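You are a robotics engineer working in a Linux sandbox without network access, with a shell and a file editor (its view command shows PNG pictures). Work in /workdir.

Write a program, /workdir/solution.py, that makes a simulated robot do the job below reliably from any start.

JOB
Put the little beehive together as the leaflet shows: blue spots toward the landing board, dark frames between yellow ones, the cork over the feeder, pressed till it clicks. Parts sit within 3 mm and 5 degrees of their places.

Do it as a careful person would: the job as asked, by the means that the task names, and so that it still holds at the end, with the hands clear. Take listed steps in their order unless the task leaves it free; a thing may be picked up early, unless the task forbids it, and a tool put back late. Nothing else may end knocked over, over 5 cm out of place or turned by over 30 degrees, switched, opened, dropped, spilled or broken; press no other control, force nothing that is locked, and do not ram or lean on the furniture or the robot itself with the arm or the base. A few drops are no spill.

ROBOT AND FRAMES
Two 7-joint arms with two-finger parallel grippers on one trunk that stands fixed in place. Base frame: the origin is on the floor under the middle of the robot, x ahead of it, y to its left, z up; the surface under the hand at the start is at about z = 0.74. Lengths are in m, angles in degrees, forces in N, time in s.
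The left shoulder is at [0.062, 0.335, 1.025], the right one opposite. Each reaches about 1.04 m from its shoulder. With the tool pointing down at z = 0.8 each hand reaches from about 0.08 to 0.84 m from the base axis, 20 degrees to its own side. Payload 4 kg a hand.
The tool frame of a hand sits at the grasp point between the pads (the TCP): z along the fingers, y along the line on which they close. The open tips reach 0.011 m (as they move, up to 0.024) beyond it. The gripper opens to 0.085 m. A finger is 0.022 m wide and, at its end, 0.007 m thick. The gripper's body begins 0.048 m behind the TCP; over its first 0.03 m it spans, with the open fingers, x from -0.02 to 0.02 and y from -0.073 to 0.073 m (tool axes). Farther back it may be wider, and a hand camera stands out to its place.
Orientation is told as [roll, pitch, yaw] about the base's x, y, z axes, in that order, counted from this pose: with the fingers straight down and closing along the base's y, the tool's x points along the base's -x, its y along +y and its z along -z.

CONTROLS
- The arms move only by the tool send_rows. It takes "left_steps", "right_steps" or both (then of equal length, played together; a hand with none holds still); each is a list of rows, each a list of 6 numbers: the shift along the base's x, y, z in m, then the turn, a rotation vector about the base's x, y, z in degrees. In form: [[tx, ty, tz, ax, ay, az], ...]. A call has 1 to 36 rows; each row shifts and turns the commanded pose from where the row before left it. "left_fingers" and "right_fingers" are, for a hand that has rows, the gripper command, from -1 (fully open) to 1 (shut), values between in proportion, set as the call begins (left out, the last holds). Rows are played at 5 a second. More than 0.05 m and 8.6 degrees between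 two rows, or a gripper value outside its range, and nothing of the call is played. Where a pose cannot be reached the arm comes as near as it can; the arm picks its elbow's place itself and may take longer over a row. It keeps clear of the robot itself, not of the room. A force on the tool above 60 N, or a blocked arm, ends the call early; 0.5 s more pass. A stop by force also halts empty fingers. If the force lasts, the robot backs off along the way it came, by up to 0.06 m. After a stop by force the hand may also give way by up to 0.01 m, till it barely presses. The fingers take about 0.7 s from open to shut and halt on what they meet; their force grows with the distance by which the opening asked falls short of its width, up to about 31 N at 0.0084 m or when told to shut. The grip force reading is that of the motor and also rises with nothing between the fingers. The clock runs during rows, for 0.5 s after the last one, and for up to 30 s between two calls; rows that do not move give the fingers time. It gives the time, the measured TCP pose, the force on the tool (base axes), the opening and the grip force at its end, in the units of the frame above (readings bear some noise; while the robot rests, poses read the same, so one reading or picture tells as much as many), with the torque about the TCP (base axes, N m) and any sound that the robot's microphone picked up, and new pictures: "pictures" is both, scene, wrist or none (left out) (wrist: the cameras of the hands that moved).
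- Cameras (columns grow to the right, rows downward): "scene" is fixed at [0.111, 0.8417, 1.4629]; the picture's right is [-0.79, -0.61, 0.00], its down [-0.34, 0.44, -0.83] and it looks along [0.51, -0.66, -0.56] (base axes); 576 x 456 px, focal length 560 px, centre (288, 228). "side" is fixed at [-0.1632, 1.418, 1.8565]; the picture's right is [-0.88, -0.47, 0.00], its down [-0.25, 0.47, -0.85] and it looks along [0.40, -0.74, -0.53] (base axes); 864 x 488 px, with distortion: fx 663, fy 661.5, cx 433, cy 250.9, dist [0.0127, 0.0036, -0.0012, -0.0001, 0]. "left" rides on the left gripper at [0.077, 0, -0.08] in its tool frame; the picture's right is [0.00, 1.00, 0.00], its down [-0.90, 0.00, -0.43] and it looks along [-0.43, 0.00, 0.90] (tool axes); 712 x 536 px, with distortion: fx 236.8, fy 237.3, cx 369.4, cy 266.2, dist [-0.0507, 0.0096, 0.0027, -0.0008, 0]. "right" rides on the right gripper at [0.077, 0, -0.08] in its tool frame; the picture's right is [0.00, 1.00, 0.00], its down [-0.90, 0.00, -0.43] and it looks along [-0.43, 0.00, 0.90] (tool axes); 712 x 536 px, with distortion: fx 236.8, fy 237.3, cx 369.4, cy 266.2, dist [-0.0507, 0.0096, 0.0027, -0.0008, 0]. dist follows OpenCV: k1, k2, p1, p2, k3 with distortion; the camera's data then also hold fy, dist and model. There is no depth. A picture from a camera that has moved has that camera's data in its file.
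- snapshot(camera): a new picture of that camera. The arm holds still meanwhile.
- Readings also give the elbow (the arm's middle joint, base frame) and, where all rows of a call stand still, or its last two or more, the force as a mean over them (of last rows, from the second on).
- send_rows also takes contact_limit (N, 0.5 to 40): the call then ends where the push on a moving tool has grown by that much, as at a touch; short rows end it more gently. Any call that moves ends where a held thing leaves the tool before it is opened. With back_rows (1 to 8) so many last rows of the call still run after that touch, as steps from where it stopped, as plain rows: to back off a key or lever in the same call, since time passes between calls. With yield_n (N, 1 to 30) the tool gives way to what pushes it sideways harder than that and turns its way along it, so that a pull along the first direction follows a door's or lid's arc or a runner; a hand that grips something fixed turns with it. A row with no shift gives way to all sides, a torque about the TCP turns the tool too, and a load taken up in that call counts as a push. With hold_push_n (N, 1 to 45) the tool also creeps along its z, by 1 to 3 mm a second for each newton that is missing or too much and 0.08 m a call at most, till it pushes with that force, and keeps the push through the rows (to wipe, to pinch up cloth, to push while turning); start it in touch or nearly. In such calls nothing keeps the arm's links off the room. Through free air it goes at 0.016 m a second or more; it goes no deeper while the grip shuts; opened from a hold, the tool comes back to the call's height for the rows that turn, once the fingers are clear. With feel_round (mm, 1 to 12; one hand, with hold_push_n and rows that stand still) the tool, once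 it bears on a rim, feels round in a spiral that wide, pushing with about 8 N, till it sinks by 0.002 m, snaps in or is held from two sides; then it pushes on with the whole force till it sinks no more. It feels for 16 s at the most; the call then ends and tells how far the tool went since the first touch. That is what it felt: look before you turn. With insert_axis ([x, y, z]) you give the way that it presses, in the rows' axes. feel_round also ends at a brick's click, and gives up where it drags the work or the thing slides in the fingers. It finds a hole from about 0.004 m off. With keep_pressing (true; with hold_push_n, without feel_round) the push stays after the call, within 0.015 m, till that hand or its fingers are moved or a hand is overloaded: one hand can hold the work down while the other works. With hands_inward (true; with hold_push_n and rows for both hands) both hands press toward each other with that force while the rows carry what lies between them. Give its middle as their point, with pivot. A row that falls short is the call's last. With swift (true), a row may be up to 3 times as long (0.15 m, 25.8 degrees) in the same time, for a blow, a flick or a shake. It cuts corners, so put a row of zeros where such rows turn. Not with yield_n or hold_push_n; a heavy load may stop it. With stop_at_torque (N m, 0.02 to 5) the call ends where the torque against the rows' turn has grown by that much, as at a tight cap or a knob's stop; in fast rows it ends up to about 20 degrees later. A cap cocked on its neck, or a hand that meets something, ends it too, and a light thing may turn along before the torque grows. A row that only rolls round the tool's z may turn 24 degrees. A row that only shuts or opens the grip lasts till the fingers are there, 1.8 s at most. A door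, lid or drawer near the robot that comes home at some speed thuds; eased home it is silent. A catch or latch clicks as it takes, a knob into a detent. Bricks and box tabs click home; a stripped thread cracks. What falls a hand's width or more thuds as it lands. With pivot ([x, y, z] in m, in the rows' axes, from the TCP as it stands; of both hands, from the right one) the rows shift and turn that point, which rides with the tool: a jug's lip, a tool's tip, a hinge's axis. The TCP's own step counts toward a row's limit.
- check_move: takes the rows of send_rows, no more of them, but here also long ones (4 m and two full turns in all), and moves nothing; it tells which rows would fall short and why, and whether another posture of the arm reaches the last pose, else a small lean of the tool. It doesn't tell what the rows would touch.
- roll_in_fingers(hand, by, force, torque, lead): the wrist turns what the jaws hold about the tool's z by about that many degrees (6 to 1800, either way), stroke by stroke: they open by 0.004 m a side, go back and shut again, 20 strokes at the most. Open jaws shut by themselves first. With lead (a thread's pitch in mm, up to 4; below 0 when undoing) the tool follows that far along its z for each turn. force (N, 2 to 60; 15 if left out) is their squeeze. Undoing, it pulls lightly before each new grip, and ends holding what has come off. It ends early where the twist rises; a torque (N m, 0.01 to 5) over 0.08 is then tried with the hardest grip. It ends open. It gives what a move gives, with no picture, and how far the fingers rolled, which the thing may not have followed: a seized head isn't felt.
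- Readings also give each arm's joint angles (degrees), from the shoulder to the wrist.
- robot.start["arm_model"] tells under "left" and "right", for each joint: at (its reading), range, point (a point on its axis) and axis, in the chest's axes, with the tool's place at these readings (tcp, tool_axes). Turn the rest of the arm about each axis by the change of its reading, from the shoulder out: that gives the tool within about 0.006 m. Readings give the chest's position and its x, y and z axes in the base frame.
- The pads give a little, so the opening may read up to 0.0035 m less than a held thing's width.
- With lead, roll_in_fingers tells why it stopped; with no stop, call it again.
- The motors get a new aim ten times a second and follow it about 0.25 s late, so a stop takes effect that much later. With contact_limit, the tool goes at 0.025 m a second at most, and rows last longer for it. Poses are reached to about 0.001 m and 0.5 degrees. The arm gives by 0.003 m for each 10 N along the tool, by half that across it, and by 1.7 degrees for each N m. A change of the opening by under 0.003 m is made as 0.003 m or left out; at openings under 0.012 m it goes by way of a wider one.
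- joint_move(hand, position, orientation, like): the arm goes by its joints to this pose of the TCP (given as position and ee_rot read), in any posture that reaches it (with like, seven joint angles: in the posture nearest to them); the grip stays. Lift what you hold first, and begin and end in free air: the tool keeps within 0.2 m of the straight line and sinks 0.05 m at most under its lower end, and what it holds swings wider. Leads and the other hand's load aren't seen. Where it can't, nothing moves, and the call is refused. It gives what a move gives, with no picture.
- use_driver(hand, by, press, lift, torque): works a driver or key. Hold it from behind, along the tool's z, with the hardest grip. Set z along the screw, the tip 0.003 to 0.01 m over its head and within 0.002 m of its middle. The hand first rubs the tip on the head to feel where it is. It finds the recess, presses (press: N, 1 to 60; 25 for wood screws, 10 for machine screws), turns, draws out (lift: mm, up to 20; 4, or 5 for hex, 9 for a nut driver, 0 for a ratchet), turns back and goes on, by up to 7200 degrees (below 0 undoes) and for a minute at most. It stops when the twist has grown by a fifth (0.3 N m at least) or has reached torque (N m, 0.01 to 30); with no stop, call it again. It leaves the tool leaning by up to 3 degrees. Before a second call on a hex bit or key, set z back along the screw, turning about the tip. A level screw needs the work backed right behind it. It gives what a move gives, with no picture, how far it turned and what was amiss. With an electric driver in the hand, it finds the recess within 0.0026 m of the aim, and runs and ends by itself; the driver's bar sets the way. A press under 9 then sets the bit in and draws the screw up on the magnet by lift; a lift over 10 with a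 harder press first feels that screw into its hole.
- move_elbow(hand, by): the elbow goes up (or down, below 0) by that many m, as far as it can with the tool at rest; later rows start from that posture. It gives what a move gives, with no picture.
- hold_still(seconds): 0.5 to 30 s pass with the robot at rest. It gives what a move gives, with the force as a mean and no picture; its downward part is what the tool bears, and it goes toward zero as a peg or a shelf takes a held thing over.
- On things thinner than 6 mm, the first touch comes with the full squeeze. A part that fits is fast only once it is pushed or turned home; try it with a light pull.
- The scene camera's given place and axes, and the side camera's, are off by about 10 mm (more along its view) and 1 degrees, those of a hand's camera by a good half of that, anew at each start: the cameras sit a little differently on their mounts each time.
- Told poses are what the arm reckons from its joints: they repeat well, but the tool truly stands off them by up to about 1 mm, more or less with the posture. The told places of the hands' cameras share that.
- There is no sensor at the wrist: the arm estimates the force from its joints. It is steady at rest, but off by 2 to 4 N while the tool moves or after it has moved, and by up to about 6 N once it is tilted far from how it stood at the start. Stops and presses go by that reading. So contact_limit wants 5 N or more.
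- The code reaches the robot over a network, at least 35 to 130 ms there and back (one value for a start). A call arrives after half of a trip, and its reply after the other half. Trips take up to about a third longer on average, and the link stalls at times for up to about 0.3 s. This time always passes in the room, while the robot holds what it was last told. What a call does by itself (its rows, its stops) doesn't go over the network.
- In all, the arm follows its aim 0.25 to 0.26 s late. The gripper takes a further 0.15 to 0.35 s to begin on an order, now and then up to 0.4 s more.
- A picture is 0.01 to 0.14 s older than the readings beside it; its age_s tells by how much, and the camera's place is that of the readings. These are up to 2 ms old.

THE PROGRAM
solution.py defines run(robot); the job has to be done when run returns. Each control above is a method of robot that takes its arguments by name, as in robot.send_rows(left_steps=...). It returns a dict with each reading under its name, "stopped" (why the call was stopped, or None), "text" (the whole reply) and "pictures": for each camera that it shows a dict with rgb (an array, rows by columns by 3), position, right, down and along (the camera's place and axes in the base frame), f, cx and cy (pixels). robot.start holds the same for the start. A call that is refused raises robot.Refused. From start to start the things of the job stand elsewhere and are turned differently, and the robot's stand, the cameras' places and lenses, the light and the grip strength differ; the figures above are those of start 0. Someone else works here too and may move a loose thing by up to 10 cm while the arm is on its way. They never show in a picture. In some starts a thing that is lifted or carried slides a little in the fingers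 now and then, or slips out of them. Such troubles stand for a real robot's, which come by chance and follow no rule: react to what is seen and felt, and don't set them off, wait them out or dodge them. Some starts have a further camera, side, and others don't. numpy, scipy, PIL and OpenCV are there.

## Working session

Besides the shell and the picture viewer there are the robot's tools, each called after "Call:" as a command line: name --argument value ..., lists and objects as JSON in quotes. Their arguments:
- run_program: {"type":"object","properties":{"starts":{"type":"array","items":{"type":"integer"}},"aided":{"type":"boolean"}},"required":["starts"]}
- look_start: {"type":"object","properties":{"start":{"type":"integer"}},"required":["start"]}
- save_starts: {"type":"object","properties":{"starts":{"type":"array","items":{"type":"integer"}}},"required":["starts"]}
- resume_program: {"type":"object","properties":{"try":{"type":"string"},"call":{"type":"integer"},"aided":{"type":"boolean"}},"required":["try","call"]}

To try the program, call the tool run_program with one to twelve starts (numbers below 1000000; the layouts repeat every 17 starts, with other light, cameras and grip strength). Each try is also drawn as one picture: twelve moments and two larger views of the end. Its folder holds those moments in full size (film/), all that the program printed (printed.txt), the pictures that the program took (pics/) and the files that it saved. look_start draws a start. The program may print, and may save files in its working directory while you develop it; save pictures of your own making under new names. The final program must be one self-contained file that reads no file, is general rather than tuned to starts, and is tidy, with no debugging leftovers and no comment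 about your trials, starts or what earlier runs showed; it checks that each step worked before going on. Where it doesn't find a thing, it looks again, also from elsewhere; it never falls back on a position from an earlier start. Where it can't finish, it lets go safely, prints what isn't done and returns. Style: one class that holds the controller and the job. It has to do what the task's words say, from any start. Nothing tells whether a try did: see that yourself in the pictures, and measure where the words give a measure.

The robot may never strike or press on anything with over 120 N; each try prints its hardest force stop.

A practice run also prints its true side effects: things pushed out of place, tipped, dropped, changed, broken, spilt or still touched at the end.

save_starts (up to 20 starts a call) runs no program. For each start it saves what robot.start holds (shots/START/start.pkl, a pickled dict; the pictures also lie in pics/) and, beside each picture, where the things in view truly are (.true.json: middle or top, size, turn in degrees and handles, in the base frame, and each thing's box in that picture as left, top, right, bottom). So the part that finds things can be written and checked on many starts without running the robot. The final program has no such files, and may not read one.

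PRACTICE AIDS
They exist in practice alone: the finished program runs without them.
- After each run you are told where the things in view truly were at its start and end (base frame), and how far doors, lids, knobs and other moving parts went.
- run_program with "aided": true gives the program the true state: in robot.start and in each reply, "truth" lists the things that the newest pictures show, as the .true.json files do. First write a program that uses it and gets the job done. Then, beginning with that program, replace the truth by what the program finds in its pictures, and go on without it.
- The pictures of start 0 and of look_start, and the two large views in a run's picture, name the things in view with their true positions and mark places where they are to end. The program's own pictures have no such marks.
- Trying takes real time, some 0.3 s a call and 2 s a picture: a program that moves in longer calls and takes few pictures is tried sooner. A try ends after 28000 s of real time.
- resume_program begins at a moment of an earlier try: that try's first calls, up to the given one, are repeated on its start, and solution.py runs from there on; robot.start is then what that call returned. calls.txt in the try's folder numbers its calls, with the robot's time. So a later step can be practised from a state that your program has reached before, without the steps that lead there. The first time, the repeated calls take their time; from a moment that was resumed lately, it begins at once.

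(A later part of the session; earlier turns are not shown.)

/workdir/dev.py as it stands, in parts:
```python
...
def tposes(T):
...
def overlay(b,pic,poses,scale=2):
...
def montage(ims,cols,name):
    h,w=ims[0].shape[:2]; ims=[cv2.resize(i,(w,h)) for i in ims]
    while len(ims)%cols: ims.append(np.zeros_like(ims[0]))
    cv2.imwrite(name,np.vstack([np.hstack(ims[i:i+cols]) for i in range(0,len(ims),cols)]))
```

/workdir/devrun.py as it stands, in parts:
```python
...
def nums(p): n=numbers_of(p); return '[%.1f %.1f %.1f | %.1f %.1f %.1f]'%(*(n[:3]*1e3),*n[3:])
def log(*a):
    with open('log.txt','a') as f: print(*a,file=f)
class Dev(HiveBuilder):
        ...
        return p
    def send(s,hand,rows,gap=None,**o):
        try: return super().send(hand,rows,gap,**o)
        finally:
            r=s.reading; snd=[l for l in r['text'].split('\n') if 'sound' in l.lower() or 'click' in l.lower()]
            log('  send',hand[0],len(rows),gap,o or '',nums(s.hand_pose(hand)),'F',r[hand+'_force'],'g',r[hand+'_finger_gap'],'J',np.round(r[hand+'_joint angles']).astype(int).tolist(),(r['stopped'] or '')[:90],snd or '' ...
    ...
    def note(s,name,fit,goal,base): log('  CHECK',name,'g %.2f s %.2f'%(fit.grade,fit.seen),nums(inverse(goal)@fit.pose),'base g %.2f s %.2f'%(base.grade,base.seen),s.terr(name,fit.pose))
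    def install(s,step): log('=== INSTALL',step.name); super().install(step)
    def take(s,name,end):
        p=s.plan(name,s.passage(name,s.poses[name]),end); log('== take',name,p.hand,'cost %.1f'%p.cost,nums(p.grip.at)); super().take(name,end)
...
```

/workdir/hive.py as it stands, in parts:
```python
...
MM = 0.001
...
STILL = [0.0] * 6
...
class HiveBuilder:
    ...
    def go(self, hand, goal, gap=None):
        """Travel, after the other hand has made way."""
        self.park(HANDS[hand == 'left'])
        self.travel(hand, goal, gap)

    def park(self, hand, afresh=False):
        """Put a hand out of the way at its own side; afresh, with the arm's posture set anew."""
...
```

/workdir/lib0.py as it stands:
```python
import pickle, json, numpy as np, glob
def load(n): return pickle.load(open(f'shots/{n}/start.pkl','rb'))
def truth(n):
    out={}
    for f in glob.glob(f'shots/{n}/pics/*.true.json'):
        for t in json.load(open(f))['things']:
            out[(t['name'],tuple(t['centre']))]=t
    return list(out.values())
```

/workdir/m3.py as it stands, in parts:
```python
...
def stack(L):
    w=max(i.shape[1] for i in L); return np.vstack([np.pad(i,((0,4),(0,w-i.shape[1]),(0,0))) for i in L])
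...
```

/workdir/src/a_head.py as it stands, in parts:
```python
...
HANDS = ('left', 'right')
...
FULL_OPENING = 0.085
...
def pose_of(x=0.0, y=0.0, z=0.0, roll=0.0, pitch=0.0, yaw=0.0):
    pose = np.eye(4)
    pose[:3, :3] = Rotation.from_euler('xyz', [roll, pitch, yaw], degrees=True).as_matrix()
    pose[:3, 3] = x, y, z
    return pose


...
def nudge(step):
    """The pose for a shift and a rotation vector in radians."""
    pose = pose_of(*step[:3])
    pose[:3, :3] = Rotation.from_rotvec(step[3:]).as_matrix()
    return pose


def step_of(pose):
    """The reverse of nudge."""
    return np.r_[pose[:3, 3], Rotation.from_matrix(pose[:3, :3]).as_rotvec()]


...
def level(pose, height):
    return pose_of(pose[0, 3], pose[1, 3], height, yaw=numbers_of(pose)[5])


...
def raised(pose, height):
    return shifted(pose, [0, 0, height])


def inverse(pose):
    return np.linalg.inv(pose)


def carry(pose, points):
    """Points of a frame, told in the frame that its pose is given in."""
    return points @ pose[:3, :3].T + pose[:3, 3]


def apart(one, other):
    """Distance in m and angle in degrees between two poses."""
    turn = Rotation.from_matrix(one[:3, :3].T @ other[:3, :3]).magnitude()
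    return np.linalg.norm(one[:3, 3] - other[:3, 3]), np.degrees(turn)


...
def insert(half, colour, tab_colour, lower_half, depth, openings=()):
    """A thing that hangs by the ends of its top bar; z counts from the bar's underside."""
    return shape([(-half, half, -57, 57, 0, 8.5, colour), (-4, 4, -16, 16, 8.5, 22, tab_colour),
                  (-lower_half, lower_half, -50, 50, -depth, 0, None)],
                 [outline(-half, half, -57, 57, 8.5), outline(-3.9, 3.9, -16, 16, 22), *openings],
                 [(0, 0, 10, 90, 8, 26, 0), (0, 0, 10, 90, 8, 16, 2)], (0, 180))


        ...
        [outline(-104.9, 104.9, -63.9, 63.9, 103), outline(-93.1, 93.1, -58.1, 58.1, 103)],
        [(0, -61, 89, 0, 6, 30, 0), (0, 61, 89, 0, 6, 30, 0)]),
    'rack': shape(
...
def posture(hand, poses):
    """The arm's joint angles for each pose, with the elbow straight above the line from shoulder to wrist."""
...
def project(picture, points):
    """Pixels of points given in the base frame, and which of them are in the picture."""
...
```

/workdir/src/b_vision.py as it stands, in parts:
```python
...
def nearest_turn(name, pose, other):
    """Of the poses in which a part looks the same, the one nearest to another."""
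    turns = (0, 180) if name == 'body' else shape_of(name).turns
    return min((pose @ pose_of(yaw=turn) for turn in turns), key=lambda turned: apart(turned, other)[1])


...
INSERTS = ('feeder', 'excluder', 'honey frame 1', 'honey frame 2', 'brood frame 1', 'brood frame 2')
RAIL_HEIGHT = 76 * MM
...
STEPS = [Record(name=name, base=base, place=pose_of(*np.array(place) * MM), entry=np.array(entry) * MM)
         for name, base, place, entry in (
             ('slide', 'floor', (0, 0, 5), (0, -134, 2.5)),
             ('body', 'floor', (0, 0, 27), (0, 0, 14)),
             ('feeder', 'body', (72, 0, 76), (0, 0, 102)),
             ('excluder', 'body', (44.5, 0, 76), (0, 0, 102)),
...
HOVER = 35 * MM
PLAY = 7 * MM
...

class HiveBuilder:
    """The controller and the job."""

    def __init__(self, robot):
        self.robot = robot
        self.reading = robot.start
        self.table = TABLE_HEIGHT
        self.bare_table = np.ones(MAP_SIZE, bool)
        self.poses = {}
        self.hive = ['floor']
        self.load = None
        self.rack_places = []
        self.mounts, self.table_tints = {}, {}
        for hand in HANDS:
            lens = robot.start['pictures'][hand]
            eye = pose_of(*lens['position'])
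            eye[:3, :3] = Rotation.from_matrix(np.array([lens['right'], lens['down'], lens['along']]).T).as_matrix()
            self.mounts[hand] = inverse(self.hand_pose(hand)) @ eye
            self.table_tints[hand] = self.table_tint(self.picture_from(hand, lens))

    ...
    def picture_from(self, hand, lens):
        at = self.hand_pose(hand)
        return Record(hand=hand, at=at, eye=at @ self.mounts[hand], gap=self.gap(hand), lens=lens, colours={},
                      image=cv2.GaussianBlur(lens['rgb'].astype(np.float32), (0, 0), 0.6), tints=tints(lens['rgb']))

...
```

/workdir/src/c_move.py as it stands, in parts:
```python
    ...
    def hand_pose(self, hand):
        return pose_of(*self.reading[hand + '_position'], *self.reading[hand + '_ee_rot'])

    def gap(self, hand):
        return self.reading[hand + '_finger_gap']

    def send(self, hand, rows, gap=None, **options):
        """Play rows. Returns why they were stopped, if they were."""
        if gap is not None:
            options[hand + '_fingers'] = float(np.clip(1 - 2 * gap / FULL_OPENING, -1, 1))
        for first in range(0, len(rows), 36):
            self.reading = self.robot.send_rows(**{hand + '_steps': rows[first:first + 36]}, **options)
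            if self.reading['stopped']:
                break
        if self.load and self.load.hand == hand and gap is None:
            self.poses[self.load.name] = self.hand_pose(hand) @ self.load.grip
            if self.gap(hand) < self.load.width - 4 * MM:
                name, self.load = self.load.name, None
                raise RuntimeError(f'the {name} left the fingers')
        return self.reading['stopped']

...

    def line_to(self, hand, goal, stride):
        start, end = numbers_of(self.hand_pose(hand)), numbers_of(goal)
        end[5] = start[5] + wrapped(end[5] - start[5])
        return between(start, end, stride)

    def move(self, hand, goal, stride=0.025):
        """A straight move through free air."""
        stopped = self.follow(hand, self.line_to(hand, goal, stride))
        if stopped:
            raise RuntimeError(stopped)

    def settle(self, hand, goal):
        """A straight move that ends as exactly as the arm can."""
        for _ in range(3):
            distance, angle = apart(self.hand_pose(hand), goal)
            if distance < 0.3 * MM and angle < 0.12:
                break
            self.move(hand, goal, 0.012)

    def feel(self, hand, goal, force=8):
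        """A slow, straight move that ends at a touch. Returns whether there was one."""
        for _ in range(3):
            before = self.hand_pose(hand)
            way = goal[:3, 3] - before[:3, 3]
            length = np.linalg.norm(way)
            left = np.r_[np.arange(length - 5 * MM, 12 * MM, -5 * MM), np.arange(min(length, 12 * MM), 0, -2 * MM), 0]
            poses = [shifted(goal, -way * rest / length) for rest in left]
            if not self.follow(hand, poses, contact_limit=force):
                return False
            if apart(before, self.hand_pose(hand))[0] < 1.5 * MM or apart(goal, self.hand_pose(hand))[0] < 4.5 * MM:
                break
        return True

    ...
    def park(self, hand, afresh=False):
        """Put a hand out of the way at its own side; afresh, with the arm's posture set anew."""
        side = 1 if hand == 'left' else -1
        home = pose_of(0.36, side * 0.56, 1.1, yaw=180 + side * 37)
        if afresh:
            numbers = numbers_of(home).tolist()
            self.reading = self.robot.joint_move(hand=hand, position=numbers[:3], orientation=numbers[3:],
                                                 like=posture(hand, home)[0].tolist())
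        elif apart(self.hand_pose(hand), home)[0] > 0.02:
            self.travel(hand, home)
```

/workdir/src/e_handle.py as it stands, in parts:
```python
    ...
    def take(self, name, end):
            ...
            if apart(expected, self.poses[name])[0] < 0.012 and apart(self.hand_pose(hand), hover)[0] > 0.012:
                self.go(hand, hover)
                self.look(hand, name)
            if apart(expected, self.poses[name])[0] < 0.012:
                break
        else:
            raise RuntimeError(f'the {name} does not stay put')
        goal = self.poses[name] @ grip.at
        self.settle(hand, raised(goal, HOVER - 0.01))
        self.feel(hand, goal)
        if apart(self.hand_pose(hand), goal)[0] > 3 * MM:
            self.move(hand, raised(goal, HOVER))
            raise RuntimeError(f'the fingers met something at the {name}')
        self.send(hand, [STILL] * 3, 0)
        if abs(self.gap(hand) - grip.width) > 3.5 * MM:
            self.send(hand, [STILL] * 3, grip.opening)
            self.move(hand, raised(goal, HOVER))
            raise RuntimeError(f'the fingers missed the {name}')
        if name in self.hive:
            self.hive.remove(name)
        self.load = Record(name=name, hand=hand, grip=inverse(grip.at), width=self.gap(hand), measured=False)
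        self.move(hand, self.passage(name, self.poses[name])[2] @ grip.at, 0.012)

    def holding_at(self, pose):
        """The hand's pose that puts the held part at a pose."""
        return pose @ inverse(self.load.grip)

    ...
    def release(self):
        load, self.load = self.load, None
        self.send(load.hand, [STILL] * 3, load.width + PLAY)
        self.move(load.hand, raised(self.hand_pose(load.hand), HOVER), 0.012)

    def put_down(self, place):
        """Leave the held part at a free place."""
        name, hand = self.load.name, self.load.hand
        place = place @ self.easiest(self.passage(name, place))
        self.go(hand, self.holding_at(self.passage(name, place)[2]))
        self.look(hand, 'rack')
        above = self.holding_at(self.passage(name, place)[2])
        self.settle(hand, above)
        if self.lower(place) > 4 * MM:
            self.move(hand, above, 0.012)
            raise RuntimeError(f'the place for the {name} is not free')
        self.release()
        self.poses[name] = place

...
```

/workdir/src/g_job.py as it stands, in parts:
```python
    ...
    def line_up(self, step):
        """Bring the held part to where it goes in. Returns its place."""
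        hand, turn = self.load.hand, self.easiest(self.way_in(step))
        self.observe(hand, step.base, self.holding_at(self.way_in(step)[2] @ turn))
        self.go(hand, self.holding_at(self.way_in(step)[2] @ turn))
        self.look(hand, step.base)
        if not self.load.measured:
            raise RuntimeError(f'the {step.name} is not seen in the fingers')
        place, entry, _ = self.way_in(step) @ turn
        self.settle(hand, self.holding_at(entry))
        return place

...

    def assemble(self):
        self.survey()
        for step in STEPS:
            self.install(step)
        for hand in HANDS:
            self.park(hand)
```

View /workdir/runs/012_start22/film.png

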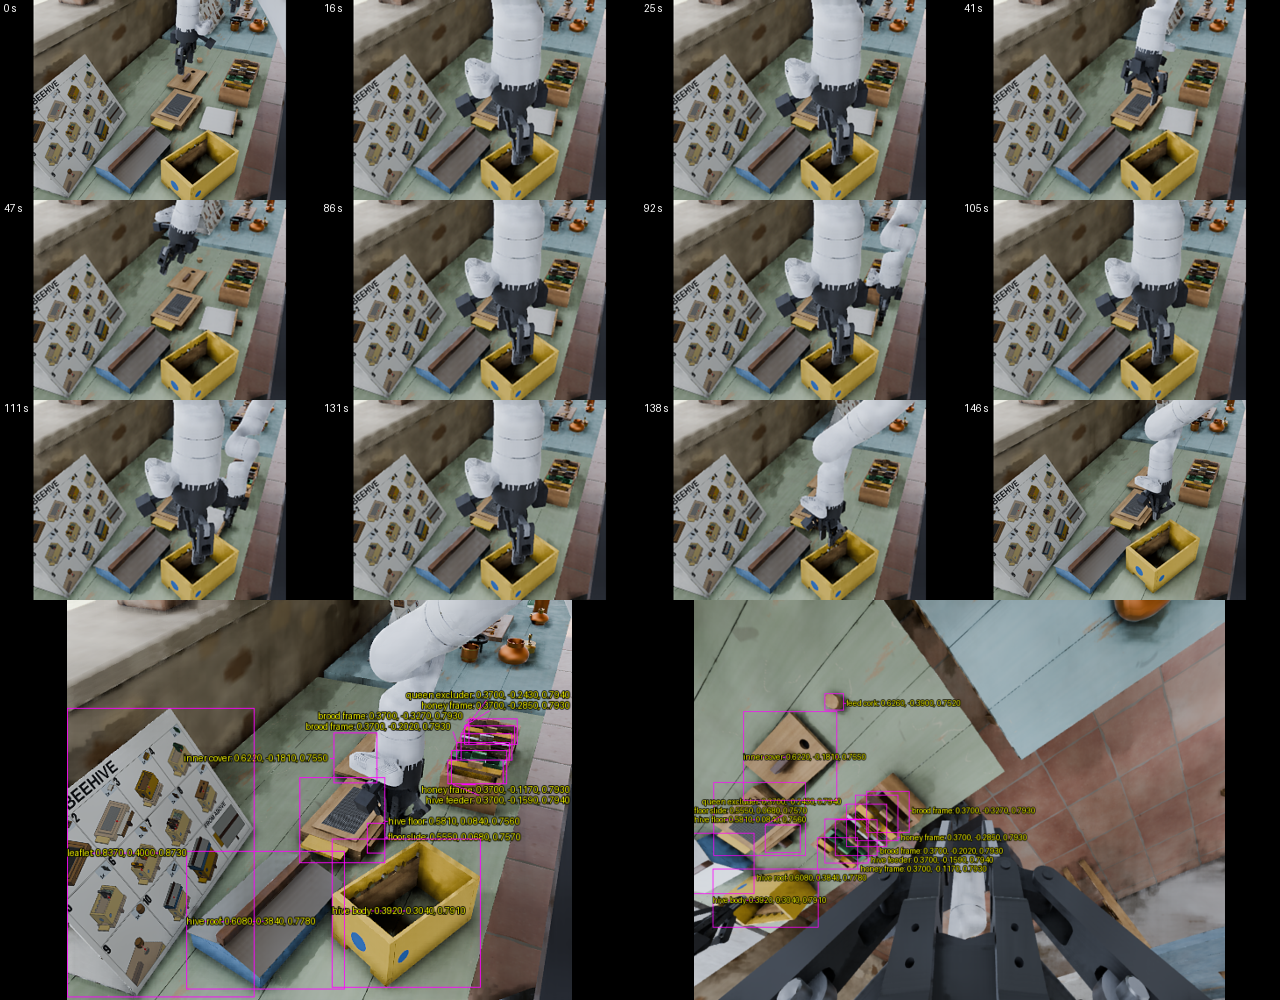

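```bash
cd /workdir; grep -B2 Traceback runs/012_start22/log.txt | cut -c1-330; cat > solution.py <<'EOF'
import sys; sys.path.insert(0,'/workdir')
from devrun import *
def run(robot):
    b=Dev(robot); h='left'
    b.park('right',afresh=True); b.park(h,afresh=True)
    G=pose_of(.55,.15,.92,yaw=100)
    b.go(h,G); log('goal',nums(G))
    for i in range(8): b.send(h,[[.0003,0,0,0,0,0],STILL])
    log('yaw')
    for i in range(6): b.send(h,[[0,0,0,0,0,.2],STILL])
    log('out and back')
    for d in ([.02,0,0],[-.02,0,0],[0,.02,0],[0,-.02,0],[0,0,.02],[0,0,-.02],[.02,0,0],[0,0,.02]):
        b.send(h,[[*d,0,0,0],STILL,[*(-np.array(d)).tolist(),0,0,0],STILL])
    log('still'); b.send(h,[STILL]*10)
    log('slow')
    for d in ([.02,0,0],[-.02,0,0],[0,0,.02],[0,0,-.02]):
        b.send(h,[[*d,0,0,0],STILL]+[[*(-np.array(d)/10).tolist(),0,0,0]]*10+[STILL])
    log(b.reading['text'])
EOF
```

```text
  send l 4 None  [438.7 334.0 866.9 | 0.2 0.1 -115.5] F [-0.9, 0.1, -3.4] g 0.0059 J [-22, 27, -28, 114, 18, 44, -82]  
  send l 14 None  [448.4 218.6 880.4 | -0.1 0.2 -106.9] F [0.0, 2.0, 0.4] g 0.0 J [-3, 28, -26, 108, 16, 48, -105] stopped in row 6 (left hand): the held thing left the tool; the commanded pose is now the  
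Traceback (most recent call last):
```

Call:
run_program --starts '[22]' --aided true

```text
start 22: the program ran to its end; ended at 60 s after 30 calls; force stops 0; side effects: none; picture: runs/013_start22/film.png
truly, at the start (base frame, m): hive floor middle [0.578, 0.083, 0.756], turned -94.0 degrees; floor slide middle [0.383, 0.06, 0.752], turned -85.0 degrees; hive body middle [0.384, 0.36, 0.791], turned -116.0 degrees; honey frame middle [0.37, -0.117, 0.793], turned -90.0 degrees; brood frame middle [0.37, -0.202, 0.793], turned -90.0 degrees; brood frame middle [0.37, -0.327, 0.793], turned -90.0 degrees; honey frame middle [0.37, -0.285, 0.793], turned -90.0 degrees; queen excluder middle [0.37, -0.243, 0.794], turned -90.0 degrees; hive feeder middle [0.37, -0.159, 0.794], turned -90.0 degrees; inner cover middle [0.622, -0.181, 0.755], turned -94.0 degrees; hive roof middle [0.608, 0.384, 0.778], turned 80.0 degrees; feed cork middle [0.626, -0.39, 0.752], turned -121.0 degrees; leaflet middle [0.837, 0.4, 0.873], turned -84.0 degrees
truly, at the end (base frame, m): hive floor middle [0.578, 0.083, 0.756], turned -94.0 degrees; floor slide middle [0.383, 0.06, 0.752], turned -85.0 degrees; hive body middle [0.384, 0.36, 0.791], turned -116.0 degrees; honey frame middle [0.37, -0.117, 0.793], turned -90.0 degrees; brood frame middle [0.37, -0.202, 0.793], turned -90.0 degrees; brood frame middle [0.37, -0.327, 0.793], turned -90.0 degrees; honey frame middle [0.37, -0.285, 0.793], turned -90.0 degrees; queen excluder middle [0.37, -0.243, 0.794], turned -90.0 degrees; hive feeder middle [0.37, -0.159, 0.794], turned -90.0 degrees; inner cover middle [0.622, -0.181, 0.755], turned -94.0 degrees; hive roof middle [0.608, 0.384, 0.778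], turned 80.0 degrees; feed cork middle [0.626, -0.39, 0.752], turned -121.0 degrees; leaflet middle [0.837, 0.4, 0.873], turned -84.0 degrees
```

```bash
cd /workdir; cut -c1-80 runs/013_start22/log.txt | head -36; grep "left_joint" runs/013_start22/log.txt
```

```text
  send l 18 None  [550.6 149.8 919.0 | 0.4 0.0 99.9] F [-1.7, -0.2, 0.3] g 0.085
goal [550.0 150.0 920.0 | 0.0 0.0 100.0]
  send l 2 None  [550.5 150.2 919.3 | 0.4 0.0 100.0] F [-1.7, -0.3, 0.3] g 0.085
  send l 2 None  [550.5 150.2 919.3 | 0.4 0.0 100.0] F [-1.8, -0.4, 0.2] g 0.085
  send l 2 None  [551.3 150.9 919.3 | 0.4 0.0 100.0] F [-2.0, -0.9, 0.2] g 0.085
  send l 2 None  [551.2 150.9 919.4 | 0.4 0.0 100.0] F [-2.1, -0.9, 0.4] g 0.085
  send l 2 None  [551.2 150.9 919.4 | 0.4 0.0 100.0] F [-2.1, -0.9, 0.3] g 0.085
  send l 2 None  [552.7 150.3 919.3 | 0.4 0.0 100.0] F [-2.1, -0.9, 0.2] g 0.085
  send l 2 None  [552.7 150.3 919.4 | 0.4 0.0 100.0] F [-2.1, -0.9, 0.4] g 0.085
  send l 2 None  [552.7 150.3 919.4 | 0.4 0.0 100.0] F [-2.2, -0.9, 0.3] g 0.085
yaw
  send l 2 None  [552.7 150.3 919.4 | 0.4 0.0 100.0] F [-2.2, -0.9, 0.2] g 0.085
  send l 2 None  [552.7 150.3 919.4 | 0.4 0.0 100.5] F [-1.7, -0.8, 0.2] g 0.085
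  send l 2 None  [552.7 150.4 919.4 | 0.4 0.0 100.5] F [-1.7, -0.7, 0.1] g 0.085
  send l 2 None  [552.7 150.3 919.3 | 0.4 0.0 101.0] F [-1.7, -1.0, 0.4] g 0.085
  send l 2 None  [552.7 150.4 919.4 | 0.4 0.0 101.0] F [-1.6, -1.0, 0.4] g 0.085
  send l 2 None  [552.7 150.4 919.4 | 0.4 0.0 101.0] F [-1.7, -1.1, 0.4] g 0.085
out and back
  send l 4 None  [552.8 150.7 919.3 | 0.4 0.0 101.0] F [1.0, -0.3, -0.7] g 0.085
  send l 4 None  [552.7 150.3 919.3 | 0.4 0.0 101.0] F [-1.3, 0.9, 0.0] g 0.0851
  send l 4 None  [552.8 151.1 919.3 | 0.4 0.0 101.0] F [-0.3, 0.2, 0.0] g 0.0851
  send l 4 None  [553.0 151.0 919.8 | 0.4 0.0 101.0] F [-0.1, -1.8, 0.4] g 0.085
  send l 4 None  [552.6 150.4 919.3 | 0.4 0.0 101.0] F [0.4, 0.1, 1.1] g 0.0851 
  send l 4 None  [552.7 150.3 919.3 | 0.4 0.0 101.0] F [-1.1, 0.5, -0.6] g 0.085
  send l 4 None  [552.5 150.3 919.4 | 0.4 0.0 101.0] F [1.7, 0.2, 0.6] g 0.0851 
  send l 4 None  [552.8 150.2 919.4 | 0.4 0.0 101.0] F [-0.9, -0.2, 0.4] g 0.085
still
  send l 10 None  [552.8 150.3 919.5 | 0.4 0.0 101.0] F [-0.9, -0.1, 0.3] g 0.08
slow
  send l 13 None  [552.6 150.5 919.3 | 0.4 0.0 101.0] F [-0.5, -0.3, -1.0] g 0.0
  send l 13 None  [552.5 150.4 919.3 | 0.4 0.0 101.0] F [-1.9, 0.6, 0.0] g 0.085
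  send l 13 None  [552.2 150.3 918.8 | 0.4 0.0 101.0] F [-0.5, 0.4, 2.4] g 0.085
  send l 13 None  [552.8 150.2 919.0 | 0.4 0.0 101.0] F [0.3, -0.2, -1.2] g 0.08
t: 60.2
left_position: [0.5528, 0.1502, 0.919]
left_ee_rot: [0.4, 0.0, 101.0]
left_joint angles: [3.5, 38.9, -28.9, 79.9, 19.1, 66.4, 44.3]
```

```bash
cd /workdir; cat >> dev.py <<'EOF'
def reload_pic(run,i):
    b=HiveBuilder(Record(start=pickle.load(open(f'runs/{run}/start.pkl','rb'))))
    d=pickle.load(open(f'runs/{run}/p{i:03d}.pkl','rb')); b.reading=d['reading']; b.__dict__.update(d['state'])
    return b,b.picture_from(d['hand'],d['lens']),(tposes(d['truth']) if d['truth'] else None)
def ortho(p,pose,us,vs,fn,gamma=.6):
    U,V=np.meshgrid(us,vs); pts=carry(pose,np.stack([np.broadcast_to(c,U.shape).ravel() for c in fn(U,V)],1)*MM)
    px=project(p,pts)[0].reshape(*U.shape,2).astype(np.float32)
    im=cv2.remap(p.lens['rgb'],px[...,0],px[...,1],cv2.INTER_CUBIC)
    return np.ascontiguousarray((255*(im[...,::-1]/255.)**gamma).astype(np.uint8))
EOF
cat > t4.py <<'EOF'
from dev import *
ims=[]
for i,y in ((17,-52),(16,-52),(16,52)):
    b,p,T=reload_pic('012_start22',i)
    im=ortho(p,b.poses['body'],np.arange(-100,100,1/7),np.arange(105,60,-1/7),lambda u,v:(u,y,v))
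    for z in (76,81,86): cv2.line(im,(0,(105-z)*7),(60,(105-z)*7),(0,0,255),1)
    for x in (72,44.5,22,-10,-42,-74): cv2.line(im,(int((x+100)*7),0),(int((x+100)*7),150),(255,0,0),1)
    ims.append(im)
montage(ims,1,'pics/v.png')
EOF
python t4.py
```

```text
(no output)
```

View /workdir/pics/v.png

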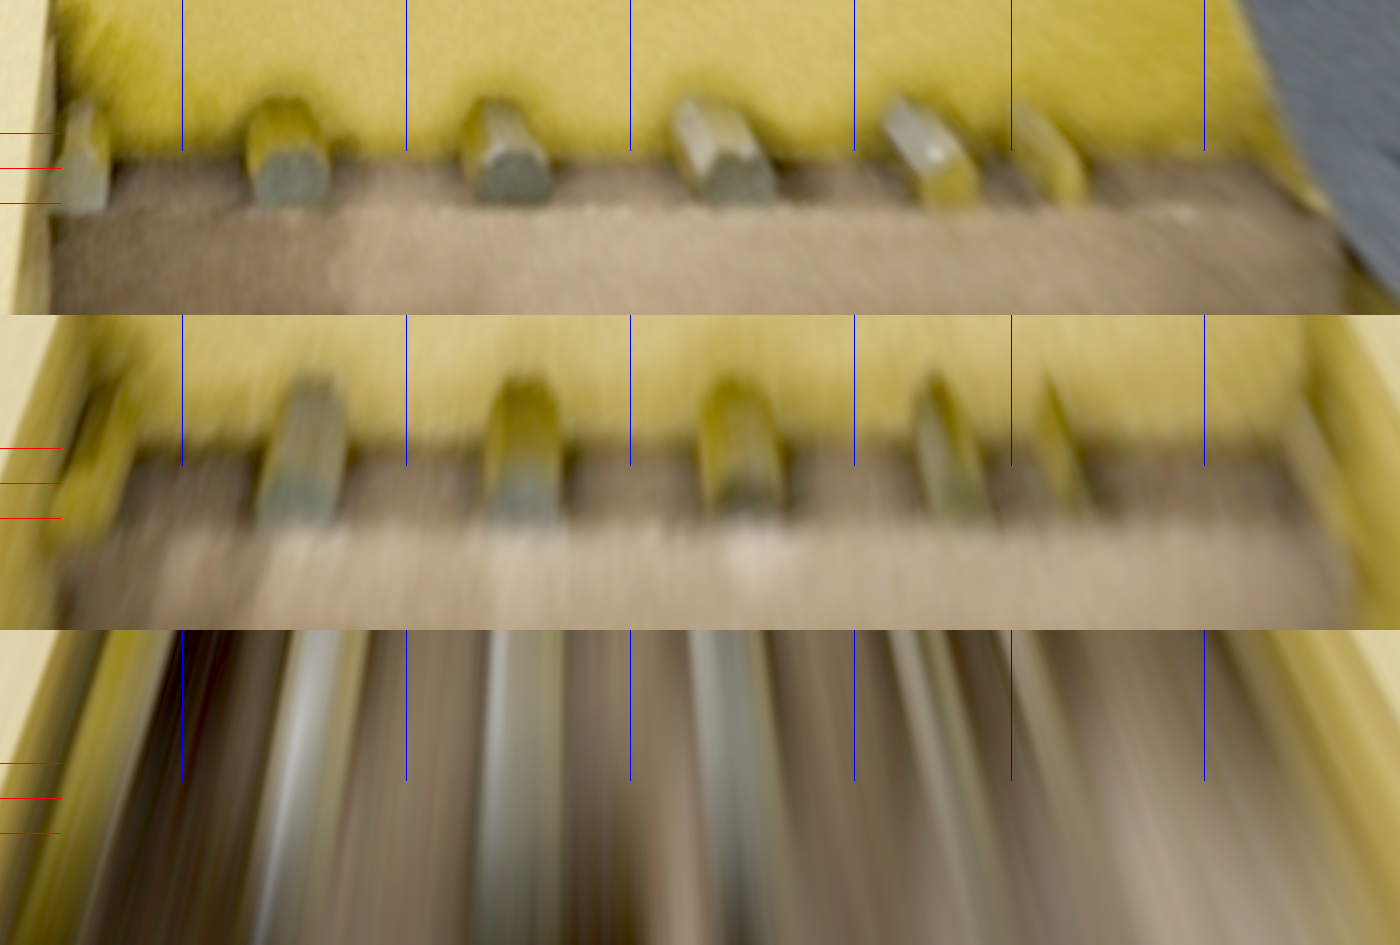

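```bash
cd /workdir; python - <<'EOF'
s=open('src/a_head.py').read()
s=s.replace("[(0, -61, 89, 0, 6, 30, 0), (0, 61, 89, 0, 6, 30, 0)]),","[(0, y, 86, 0, 6, 30, 0) for y in (-61, 61)] + [(x, 0, 74, 90, 12, 36, 1) for x in (-99, 99)]),")
open('src/a_head.py','w').write(s)

s=open('src/b_vision.py').read()
s=s.replace("        self.mounts, self.table_tints = {}, {}\n","        self.aims = {hand: self.hand_pose(hand) for hand in HANDS}\n        self.mounts, self.table_tints = {}, {}\n")
open('src/b_vision.py','w').write(s)

s=open('src/c_move.py').read()
a=s.index("    def send(");b=s.index("    def line_to")
s=s[:a]+'''    def send(self, hand, rows, gap=None, aim=None, **options):
        """Play rows that lead to an aim, if it is known. Returns why they were stopped, if they were."""
        if gap is not None:
            options[hand + '_fingers'] = float(np.clip(1 - 2 * gap / FULL_OPENING, -1, 1))
        for first in range(0, len(rows), 36):
            self.reading = self.robot.send_rows(**{hand + '_steps': rows[first:first + 36]}, **options)
            if self.reading['stopped']:
                break
        # The arm scatters about its aim, so the aim is drawn only part of the way to where the hand is.
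        at = self.hand_pose(hand)
        exact = aim is not None and not self.reading['stopped'] and apart(aim, at)[0] < 4 * MM
        self.aims[hand] = aim @ nudge(0.2 * step_of(inverse(aim) @ at)) if exact else at
        if self.load and self.load.hand == hand:
            self.poses[self.load.name] = at @ self.load.grip
            if self.gap(hand) < self.load.width - 4 * MM or 'held thing left' in (self.reading['stopped'] or ''):
                name, self.load = self.load.name, None
                raise Dropped(f'the {name} left the fingers')
        return self.reading['stopped']

    def fingers(self, hand, gap):
        self.send(hand, [STILL] * 3, gap, self.aims[hand])

    def follow(self, hand, poses, gap=None, **options):
        poses = [self.aims[hand], *poses]
        rows = [[*map(float, after[:3, 3] - before[:3, 3]),
                 *map(float, Rotation.from_matrix(after[:3, :3] @ before[:3, :3].T).as_rotvec(degrees=True))]
                for before, after in zip(poses, poses[1:])]
        return self.send(hand, rows + [STILL], gap, poses[-1], **options)

'''+s[b:]
a=s.index("    def settle(");b=s.index("    def feel(")
s=s[:a]+s[b:]
s=s.replace("""like=posture(hand, home)[0].tolist())
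""","""like=posture(hand, home)[0].tolist())
            self.aims[hand] = self.hand_pose(hand)
""")
open('src/c_move.py','w').write(s)
s=open('src/b_vision.py').read()
s=s.replace("\n\nclass HiveBuilder","\n\nclass Dropped(RuntimeError):\n    pass\n\n\nclass HiveBuilder")
open('src/b_vision.py','w').write(s)

s=open('src/e_handle.py').read()
s=s.replace("self.settle(hand, raised(goal, HOVER - 0.01))","self.move(hand, raised(goal, HOVER - 0.01), 0.012)").replace("self.settle(hand, above)","self.move(hand, above, 0.012)")
s=s.replace("self.send(hand, [STILL] * 3, 0)","self.fingers(hand, 0)").replace("self.send(hand, [STILL] * 3, grip.opening)","self.fingers(hand, grip.opening)").replace("self.send(load.hand, [STILL] * 3, load.width + PLAY)","self.fingers(load.hand, load.width + PLAY)")
open('src/e_handle.py','w').write(s)
s=open('src/g_job.py').read()
s=s.replace("self.settle(hand, self.holding_at(entry))","self.move(hand, self.holding_at(entry), 0.012)")
s=s.replace("""        for step in STEPS:
            self.install(step)
""","""        for step in STEPS:
            self.attempt(step)
""")
s=s.replace("    def assemble(self)","""    def attempt(self, step):
        for _ in range(3):
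            try:
                return self.install(step)
            except Dropped as trouble:
                print(trouble)
                self.poses[step.name] = level(self.poses[step.name], self.table + RAIL_HEIGHT * (step.name in INSERTS))
        raise RuntimeError('too many tries')

    def assemble(self)""")
open('src/g_job.py','w').write(s)

s=open('devrun.py').read()
s=s.replace("def send(s,hand,rows,gap=None,**o):","def send(s,hand,rows,gap=None,aim=None,**o):").replace("super().send(hand,rows,gap,**o)","super().send(hand,rows,gap,aim,**o)")
s=s.replace("    def install(s,step): log('=== INSTALL',step.name); super().install(step)\n","""    def mark(s,tag):
        log('=== %s  (call %d)'%(tag,s.robot.n))
        pickle.dump({k:v for k,v in s.__dict__.items() if k!='robot'},open('state%03d.pkl'%s.robot.n,'wb'))
    def install(s,step):
        s.mark('INSTALL '+step.name)
        try: super().install(step)
        except RuntimeError as e: log('!!! TROUBLE',e); s.mark('after trouble'); raise
""")
s+='''
class Counted:
    def __init__(s,robot,start=None,n=0): s.r=robot; s.n=n; s.start=start or robot.start; s.Refused=robot.Refused
    def __getattr__(s,k):
        f=getattr(s.r,k)
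        def call(**a): s.n+=1; return f(**a)
        return call
def fresh(robot):
    pickle.dump(robot.start,open('start.pkl','wb')); return Dev(Counted(robot))
def resumed(robot,run,call):
    start=pickle.load(open(f'/workdir/runs/{run}/start.pkl','rb')); pickle.dump(start,open('start.pkl','wb'))
    b=Dev(Counted(robot,start,call)); b.__dict__.update(pickle.load(open(f'/workdir/runs/{run}/state{call:03d}.pkl','rb'))); return b
'''
open('devrun.py','w').write(s)
EOF
cat > sol_full.py <<'EOF'
import sys; sys.path.insert(0,'/workdir')
from devrun import *
def run(robot):
    try: fresh(robot).assemble()
    except Exception: log(traceback.format_exc())
EOF
cp sol_full.py solution.py; ./build.sh; python -c "import devrun"
cat > lg.sh <<'EOF'
#!/bin/sh
grep -v "  send\|^PIC" /workdir/runs/$1/log.txt | grep -v "^  File\|^    " | cut -c1-${2:-150}
EOF
chmod +x lg.sh
```

```text
(no output)
```

Call:
run_program --starts '[22]' --aided true

```text
start 22: the program ran to its end; ended at 218 s after 96 calls; force stops 0; side effects: hive grid is still touched; picture: runs/014_start22/film.png
truly, at the start (base frame, m): hive floor middle [0.578, 0.083, 0.756], turned -94.0 degrees; floor slide middle [0.383, 0.06, 0.752], turned -85.0 degrees; hive body middle [0.384, 0.36, 0.791], turned -116.0 degrees; honey frame middle [0.37, -0.117, 0.793], turned -90.0 degrees; brood frame middle [0.37, -0.202, 0.793], turned -90.0 degrees; brood frame middle [0.37, -0.327, 0.793], turned -90.0 degrees; honey frame middle [0.37, -0.285, 0.793], turned -90.0 degrees; queen excluder middle [0.37, -0.243, 0.794], turned -90.0 degrees; hive feeder middle [0.37, -0.159, 0.794], turned -90.0 degrees; inner cover middle [0.622, -0.181, 0.755], turned -94.0 degrees;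 hive roof middle [0.608, 0.384, 0.778], turned 80.0 degrees; feed cork middle [0.626, -0.39, 0.752], turned -121.0 degrees; leaflet middle [0.837, 0.4, 0.873], turned -84.0 degrees
truly, at the end (base frame, m): hive floor middle [0.58, 0.084, 0.756], turned -95.0 degrees; floor slide middle [0.555, 0.067, 0.757], turned -95.0 degrees; hive body middle [0.579, 0.065, 0.818], turned -95.0 degrees; honey frame middle [0.37, -0.117, 0.793], turned -90.0 degrees; brood frame middle [0.37, -0.202, 0.793], turned -90.0 degrees; brood frame middle [0.37, -0.327, 0.793], turned -90.0 degrees; honey frame middle [0.37, -0.285, 0.793], turned -90.0 degrees; queen excluder middle [0.563, 0.021, 0.921], turned -94.0 degrees; hive feeder middle [0.574, -0.008, 0.819], turned -95.0 degrees; inner cover middle [0.622, -0.181, 0.755], turned -94.0 degrees; hive roof middle [0.608, 0.384, 0.778], turned 80.0 degrees; feed cork middle [0.626, -0.39, 0.752], turned -121.0 degrees
```

```bash
cd /workdir; ./lg.sh 014_start22 | tail -n +11
```

```text
=== INSTALL body  (call 42)
== take body left cost 0.3 [0.0 61.0 109.9 | 0.0 0.0 0.0]
  look body g 0.97 s 1.00 chg [0.0 1.1 0.0 | 0.0 0.0 -0.1] err [-0.5 0.7 -0.1 | 0.0 0.0 0.3]
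  look body g 0.98 s 0.71 chg [0.2 -0.7 0.0 | 0.0 0.0 -0.0] err [-0.3 0.0 -0.1 | 0.0 0.0 0.2]
  look floor g 0.97 s 1.00 chg [-0.1 0.5 0.0 | 0.0 0.0 -0.2] err [0.6 0.8 -0.1 | 0.0 0.0 0.1]
  held body True chg [0.5 1.0 -1.3 | 0.5 -0.0 -0.1] err [-0.3 0.6 0.3 | 0.4 -0.0 0.0]
  look floor g 0.25 s 0.51 chg [-0.3 -0.2 0.0 | 0.0 0.0 0.0] err [0.3 0.6 -0.1 | 0.0 0.0 0.2]
  held body True chg [0.1 0.8 0.3 | 0.5 0.0 0.0] err [0.8 1.5 0.6 | 0.6 -0.1 0.3]
  LOWER high 0.2
  CHECK body g 0.96 s 0.96 [-0.1 1.0 -0.1 | 0.3 -0.0 -0.0] base g 0.14 s 0.41 err [-0.1 1.2 -0.3 | 0.3 -0.0 0.1]
=== INSTALL feeder  (call 61)
== take feeder left cost 2.0 [0.0 0.0 33.9 | 0.0 0.0 90.0]
  look feeder g 0.78 s 0.97 chg [0.1 -0.5 0.0 | 0.0 0.0 -0.2] err [-0.2 0.2 -0.1 | 0.0 0.0 -0.1]
  look feeder g 0.66 s 0.72 chg [-0.0 -0.0 0.0 | 0.0 0.0 0.2] err [-0.2 0.1 -0.1 | 0.0 0.0 0.1]
  look body g 0.97 s 0.91 chg [0.3 -1.2 0.0 | 0.0 0.0 0.2] err [0.2 0.0 -0.1 | 0.0 0.0 0.3]
  held feeder True chg [-0.2 -0.3 -2.1 | -3.9 0.1 -0.0] err [0.4 -0.1 -2.8 | -3.8 0.1 0.2]
  look body g 0.93 s 0.84 chg [0.2 0.4 0.0 | 0.0 0.0 -0.1] err [0.5 0.4 -0.1 | 0.0 0.0 0.3]
  held feeder True chg [-0.0 0.4 -0.2 | 0.6 -0.0 0.1] err [0.3 -1.8 0.8 | 0.7 0.1 0.3]
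  LOWER high -2.1
  CHECK feeder g 0.83 s 0.98 [-0.4 0.1 -2.3 | -0.3 0.1 -0.1] base g 0.93 s 0.72 err [0.5 -0.2 -0.4 | -0.3 0.1 0.1]
=== INSTALL excluder  (call 81)
== take excluder left cost 0.0 [0.0 0.0 33.9 | 0.0 0.0 90.0]
  look excluder g 0.74 s 1.00 chg [0.1 -0.5 0.0 | 0.0 0.0 -0.1] err [-0.3 0.2 -0.1 | 0.0 0.0 -0.3]
  look body g 0.96 s 0.97 chg [0.3 0.1 0.0 | 0.0 0.0 0.0] err [0.6 0.5 -0.1 | 0.0 0.0 0.3]
  held excluder True chg [0.0 -2.7 0.8 | -4.1 -0.0 -0.3] err [0.3 -2.9 0.4 | -4.1 0.2 -0.0]
  look body g 0.91 s 0.92 chg [-0.1 -0.1 0.0 | 0.0 0.0 0.0] err [0.5 0.4 -0.1 | 0.0 0.0 0.3]
  held excluder True chg [0.0 -2.8 0.4 | -4.3 -0.1 -0.2] err [-0.2 -7.3 7.3 | -4.4 -0.3 -0.6]
  LOWER high 85.4
!!! TROUBLE the excluder does not sink home
=== after trouble  (call 96)
Traceback (most recent call last):
RuntimeError: the excluder does not sink home
```

```bash
cd /workdir; grep -n "PIC\|held" runs/014_start22/log.txt | tail -16 | cut -c1-100; cat > t4.py <<'EOF'
from dev import *
import sys
run=sys.argv[1]; ims=[]
for i in map(int,sys.argv[2:]):
    b,p,T=reload_pic(run,i); n=b.load.name
    t=nearest_turn(n,min([t for k,t in T.items() if k.rstrip(' 12')==n.rstrip(' 12')],key=lambda t:apart(t,b.poses[n])[0]),b.poses[n])
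    ims.append(overlay(b,p,{n:b.poses[n]},2)[250:1072,430:930])
montage(ims,4,'pics/v.png')
EOF
python t4.py 014_start22 23 24 27 28
```

```text
69:PIC 19 left [640.2 61.1 897.0 | -0.4 -0.1 -94.6] t 146.3
71:  held body True chg [0.1 0.8 0.3 | 0.5 0.0 0.0] err [0.8 1.5 0.6 | 0.6 -0.1 0.3]
78:PIC 20 left [550.5 16.4 990.7 | -1.0 -0.1 -94.7] t 155.9
83:PIC 21 left [324.9 -158.3 884.5 | 0.0 0.1 -179.8] t 160.8
86:PIC 22 left [370.8 -157.9 884.6 | -0.1 0.0 -179.8] t 162.3
93:PIC 23 left [528.9 37.6 983.3 | 0.0 -0.1 175.2] t 175.3
95:  held feeder True chg [-0.2 -0.3 -2.1 | -3.9 0.1 -0.0] err [0.4 -0.1 -2.8 | -3.8 0.1 0.2]
97:PIC 24 left [575.5 -6.9 985.9 | 0.0 -4.0 175.2] t 177.6
99:  held feeder True chg [-0.0 0.4 -0.2 | 0.6 -0.0 0.1] err [0.3 -1.8 0.8 | 0.7 0.1 0.3]
106:PIC 25 left [531.9 37.7 910.4 | -0.3 -3.3 175.2] t 189.8
108:PIC 26 left [531.9 -52.4 910.8 | -0.3 -3.3 175.2] t 191.6
113:PIC 27 left [369.2 -243.6 885.1 | 0.0 0.0 179.5] t 194.9
120:PIC 28 left [530.2 20.3 983.6 | 0.2 0.0 175.3] t 208.5
122:  held excluder True chg [0.0 -2.7 0.8 | -4.1 -0.0 -0.3] err [0.3 -2.9 0.4 | -4.1 0.2 -0.0]
124:PIC 29 left [575.0 19.4 983.2 | -0.2 -4.0 175.9] t 210.2
126:  held excluder True chg [0.0 -2.8 0.4 | -4.3 -0.1 -0.2] err [-0.2 -7.3 7.3 | -4.4 -0.3 -0.6]Traceback (most recent call last):
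  File "/workdir/t4.py", line 5, in <module>
    b,p,T=reload_pic(run,i); n=b.load.name
                               ^^^^^^^^^^^
AttributeError: 'NoneType' object has no attribute 'name'
```

View /workdir/pics/v.png

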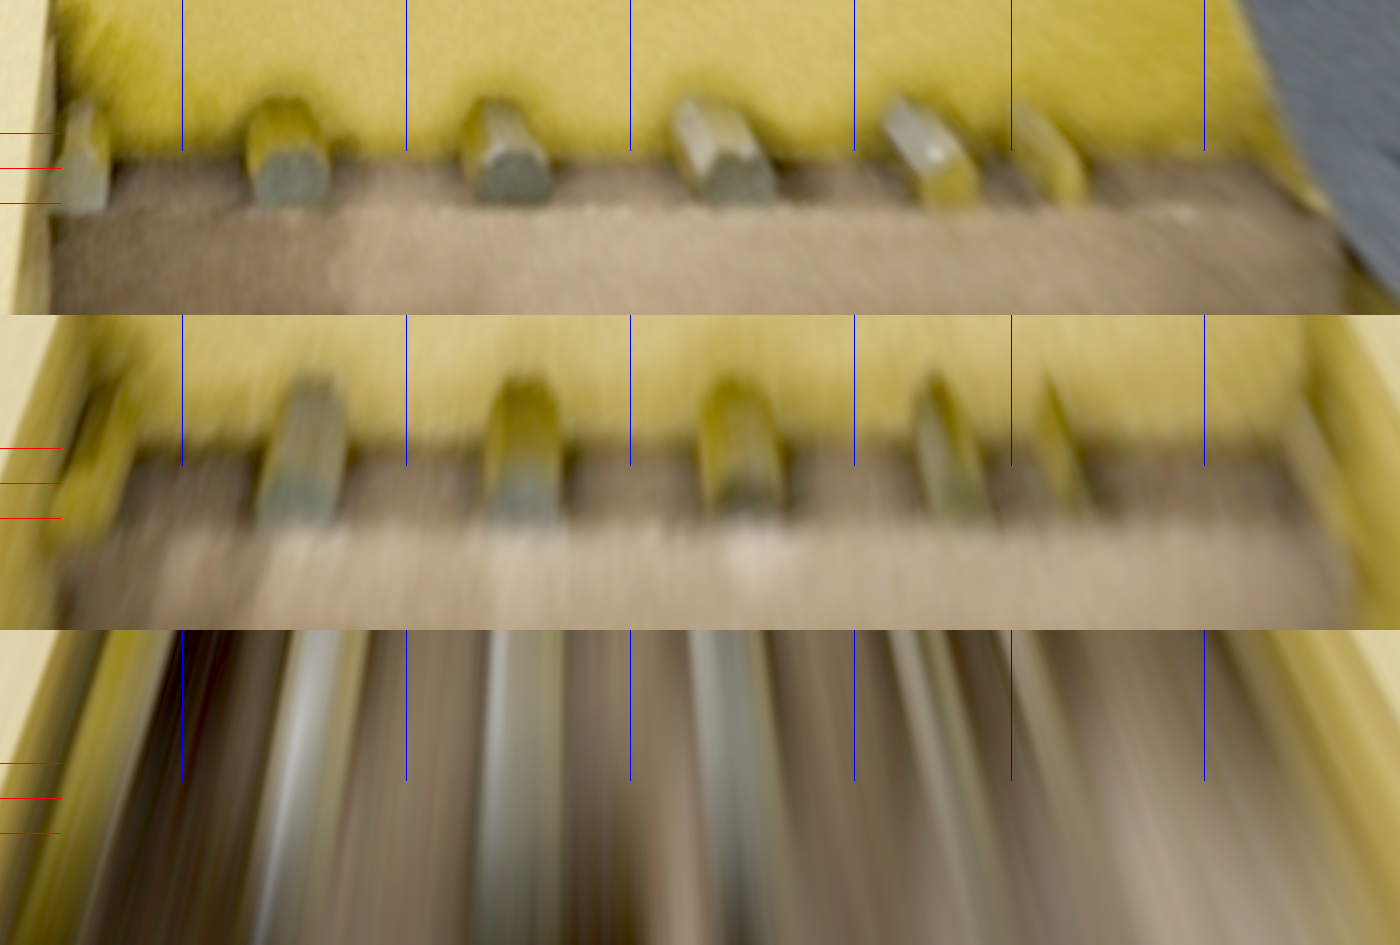

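```bash
cd /workdir; sed -i 's/250:1072,430:930/150:850,480:890/' t4.py; python t4.py 014_start22 23 24 28 29
```

```text
(no output)
```

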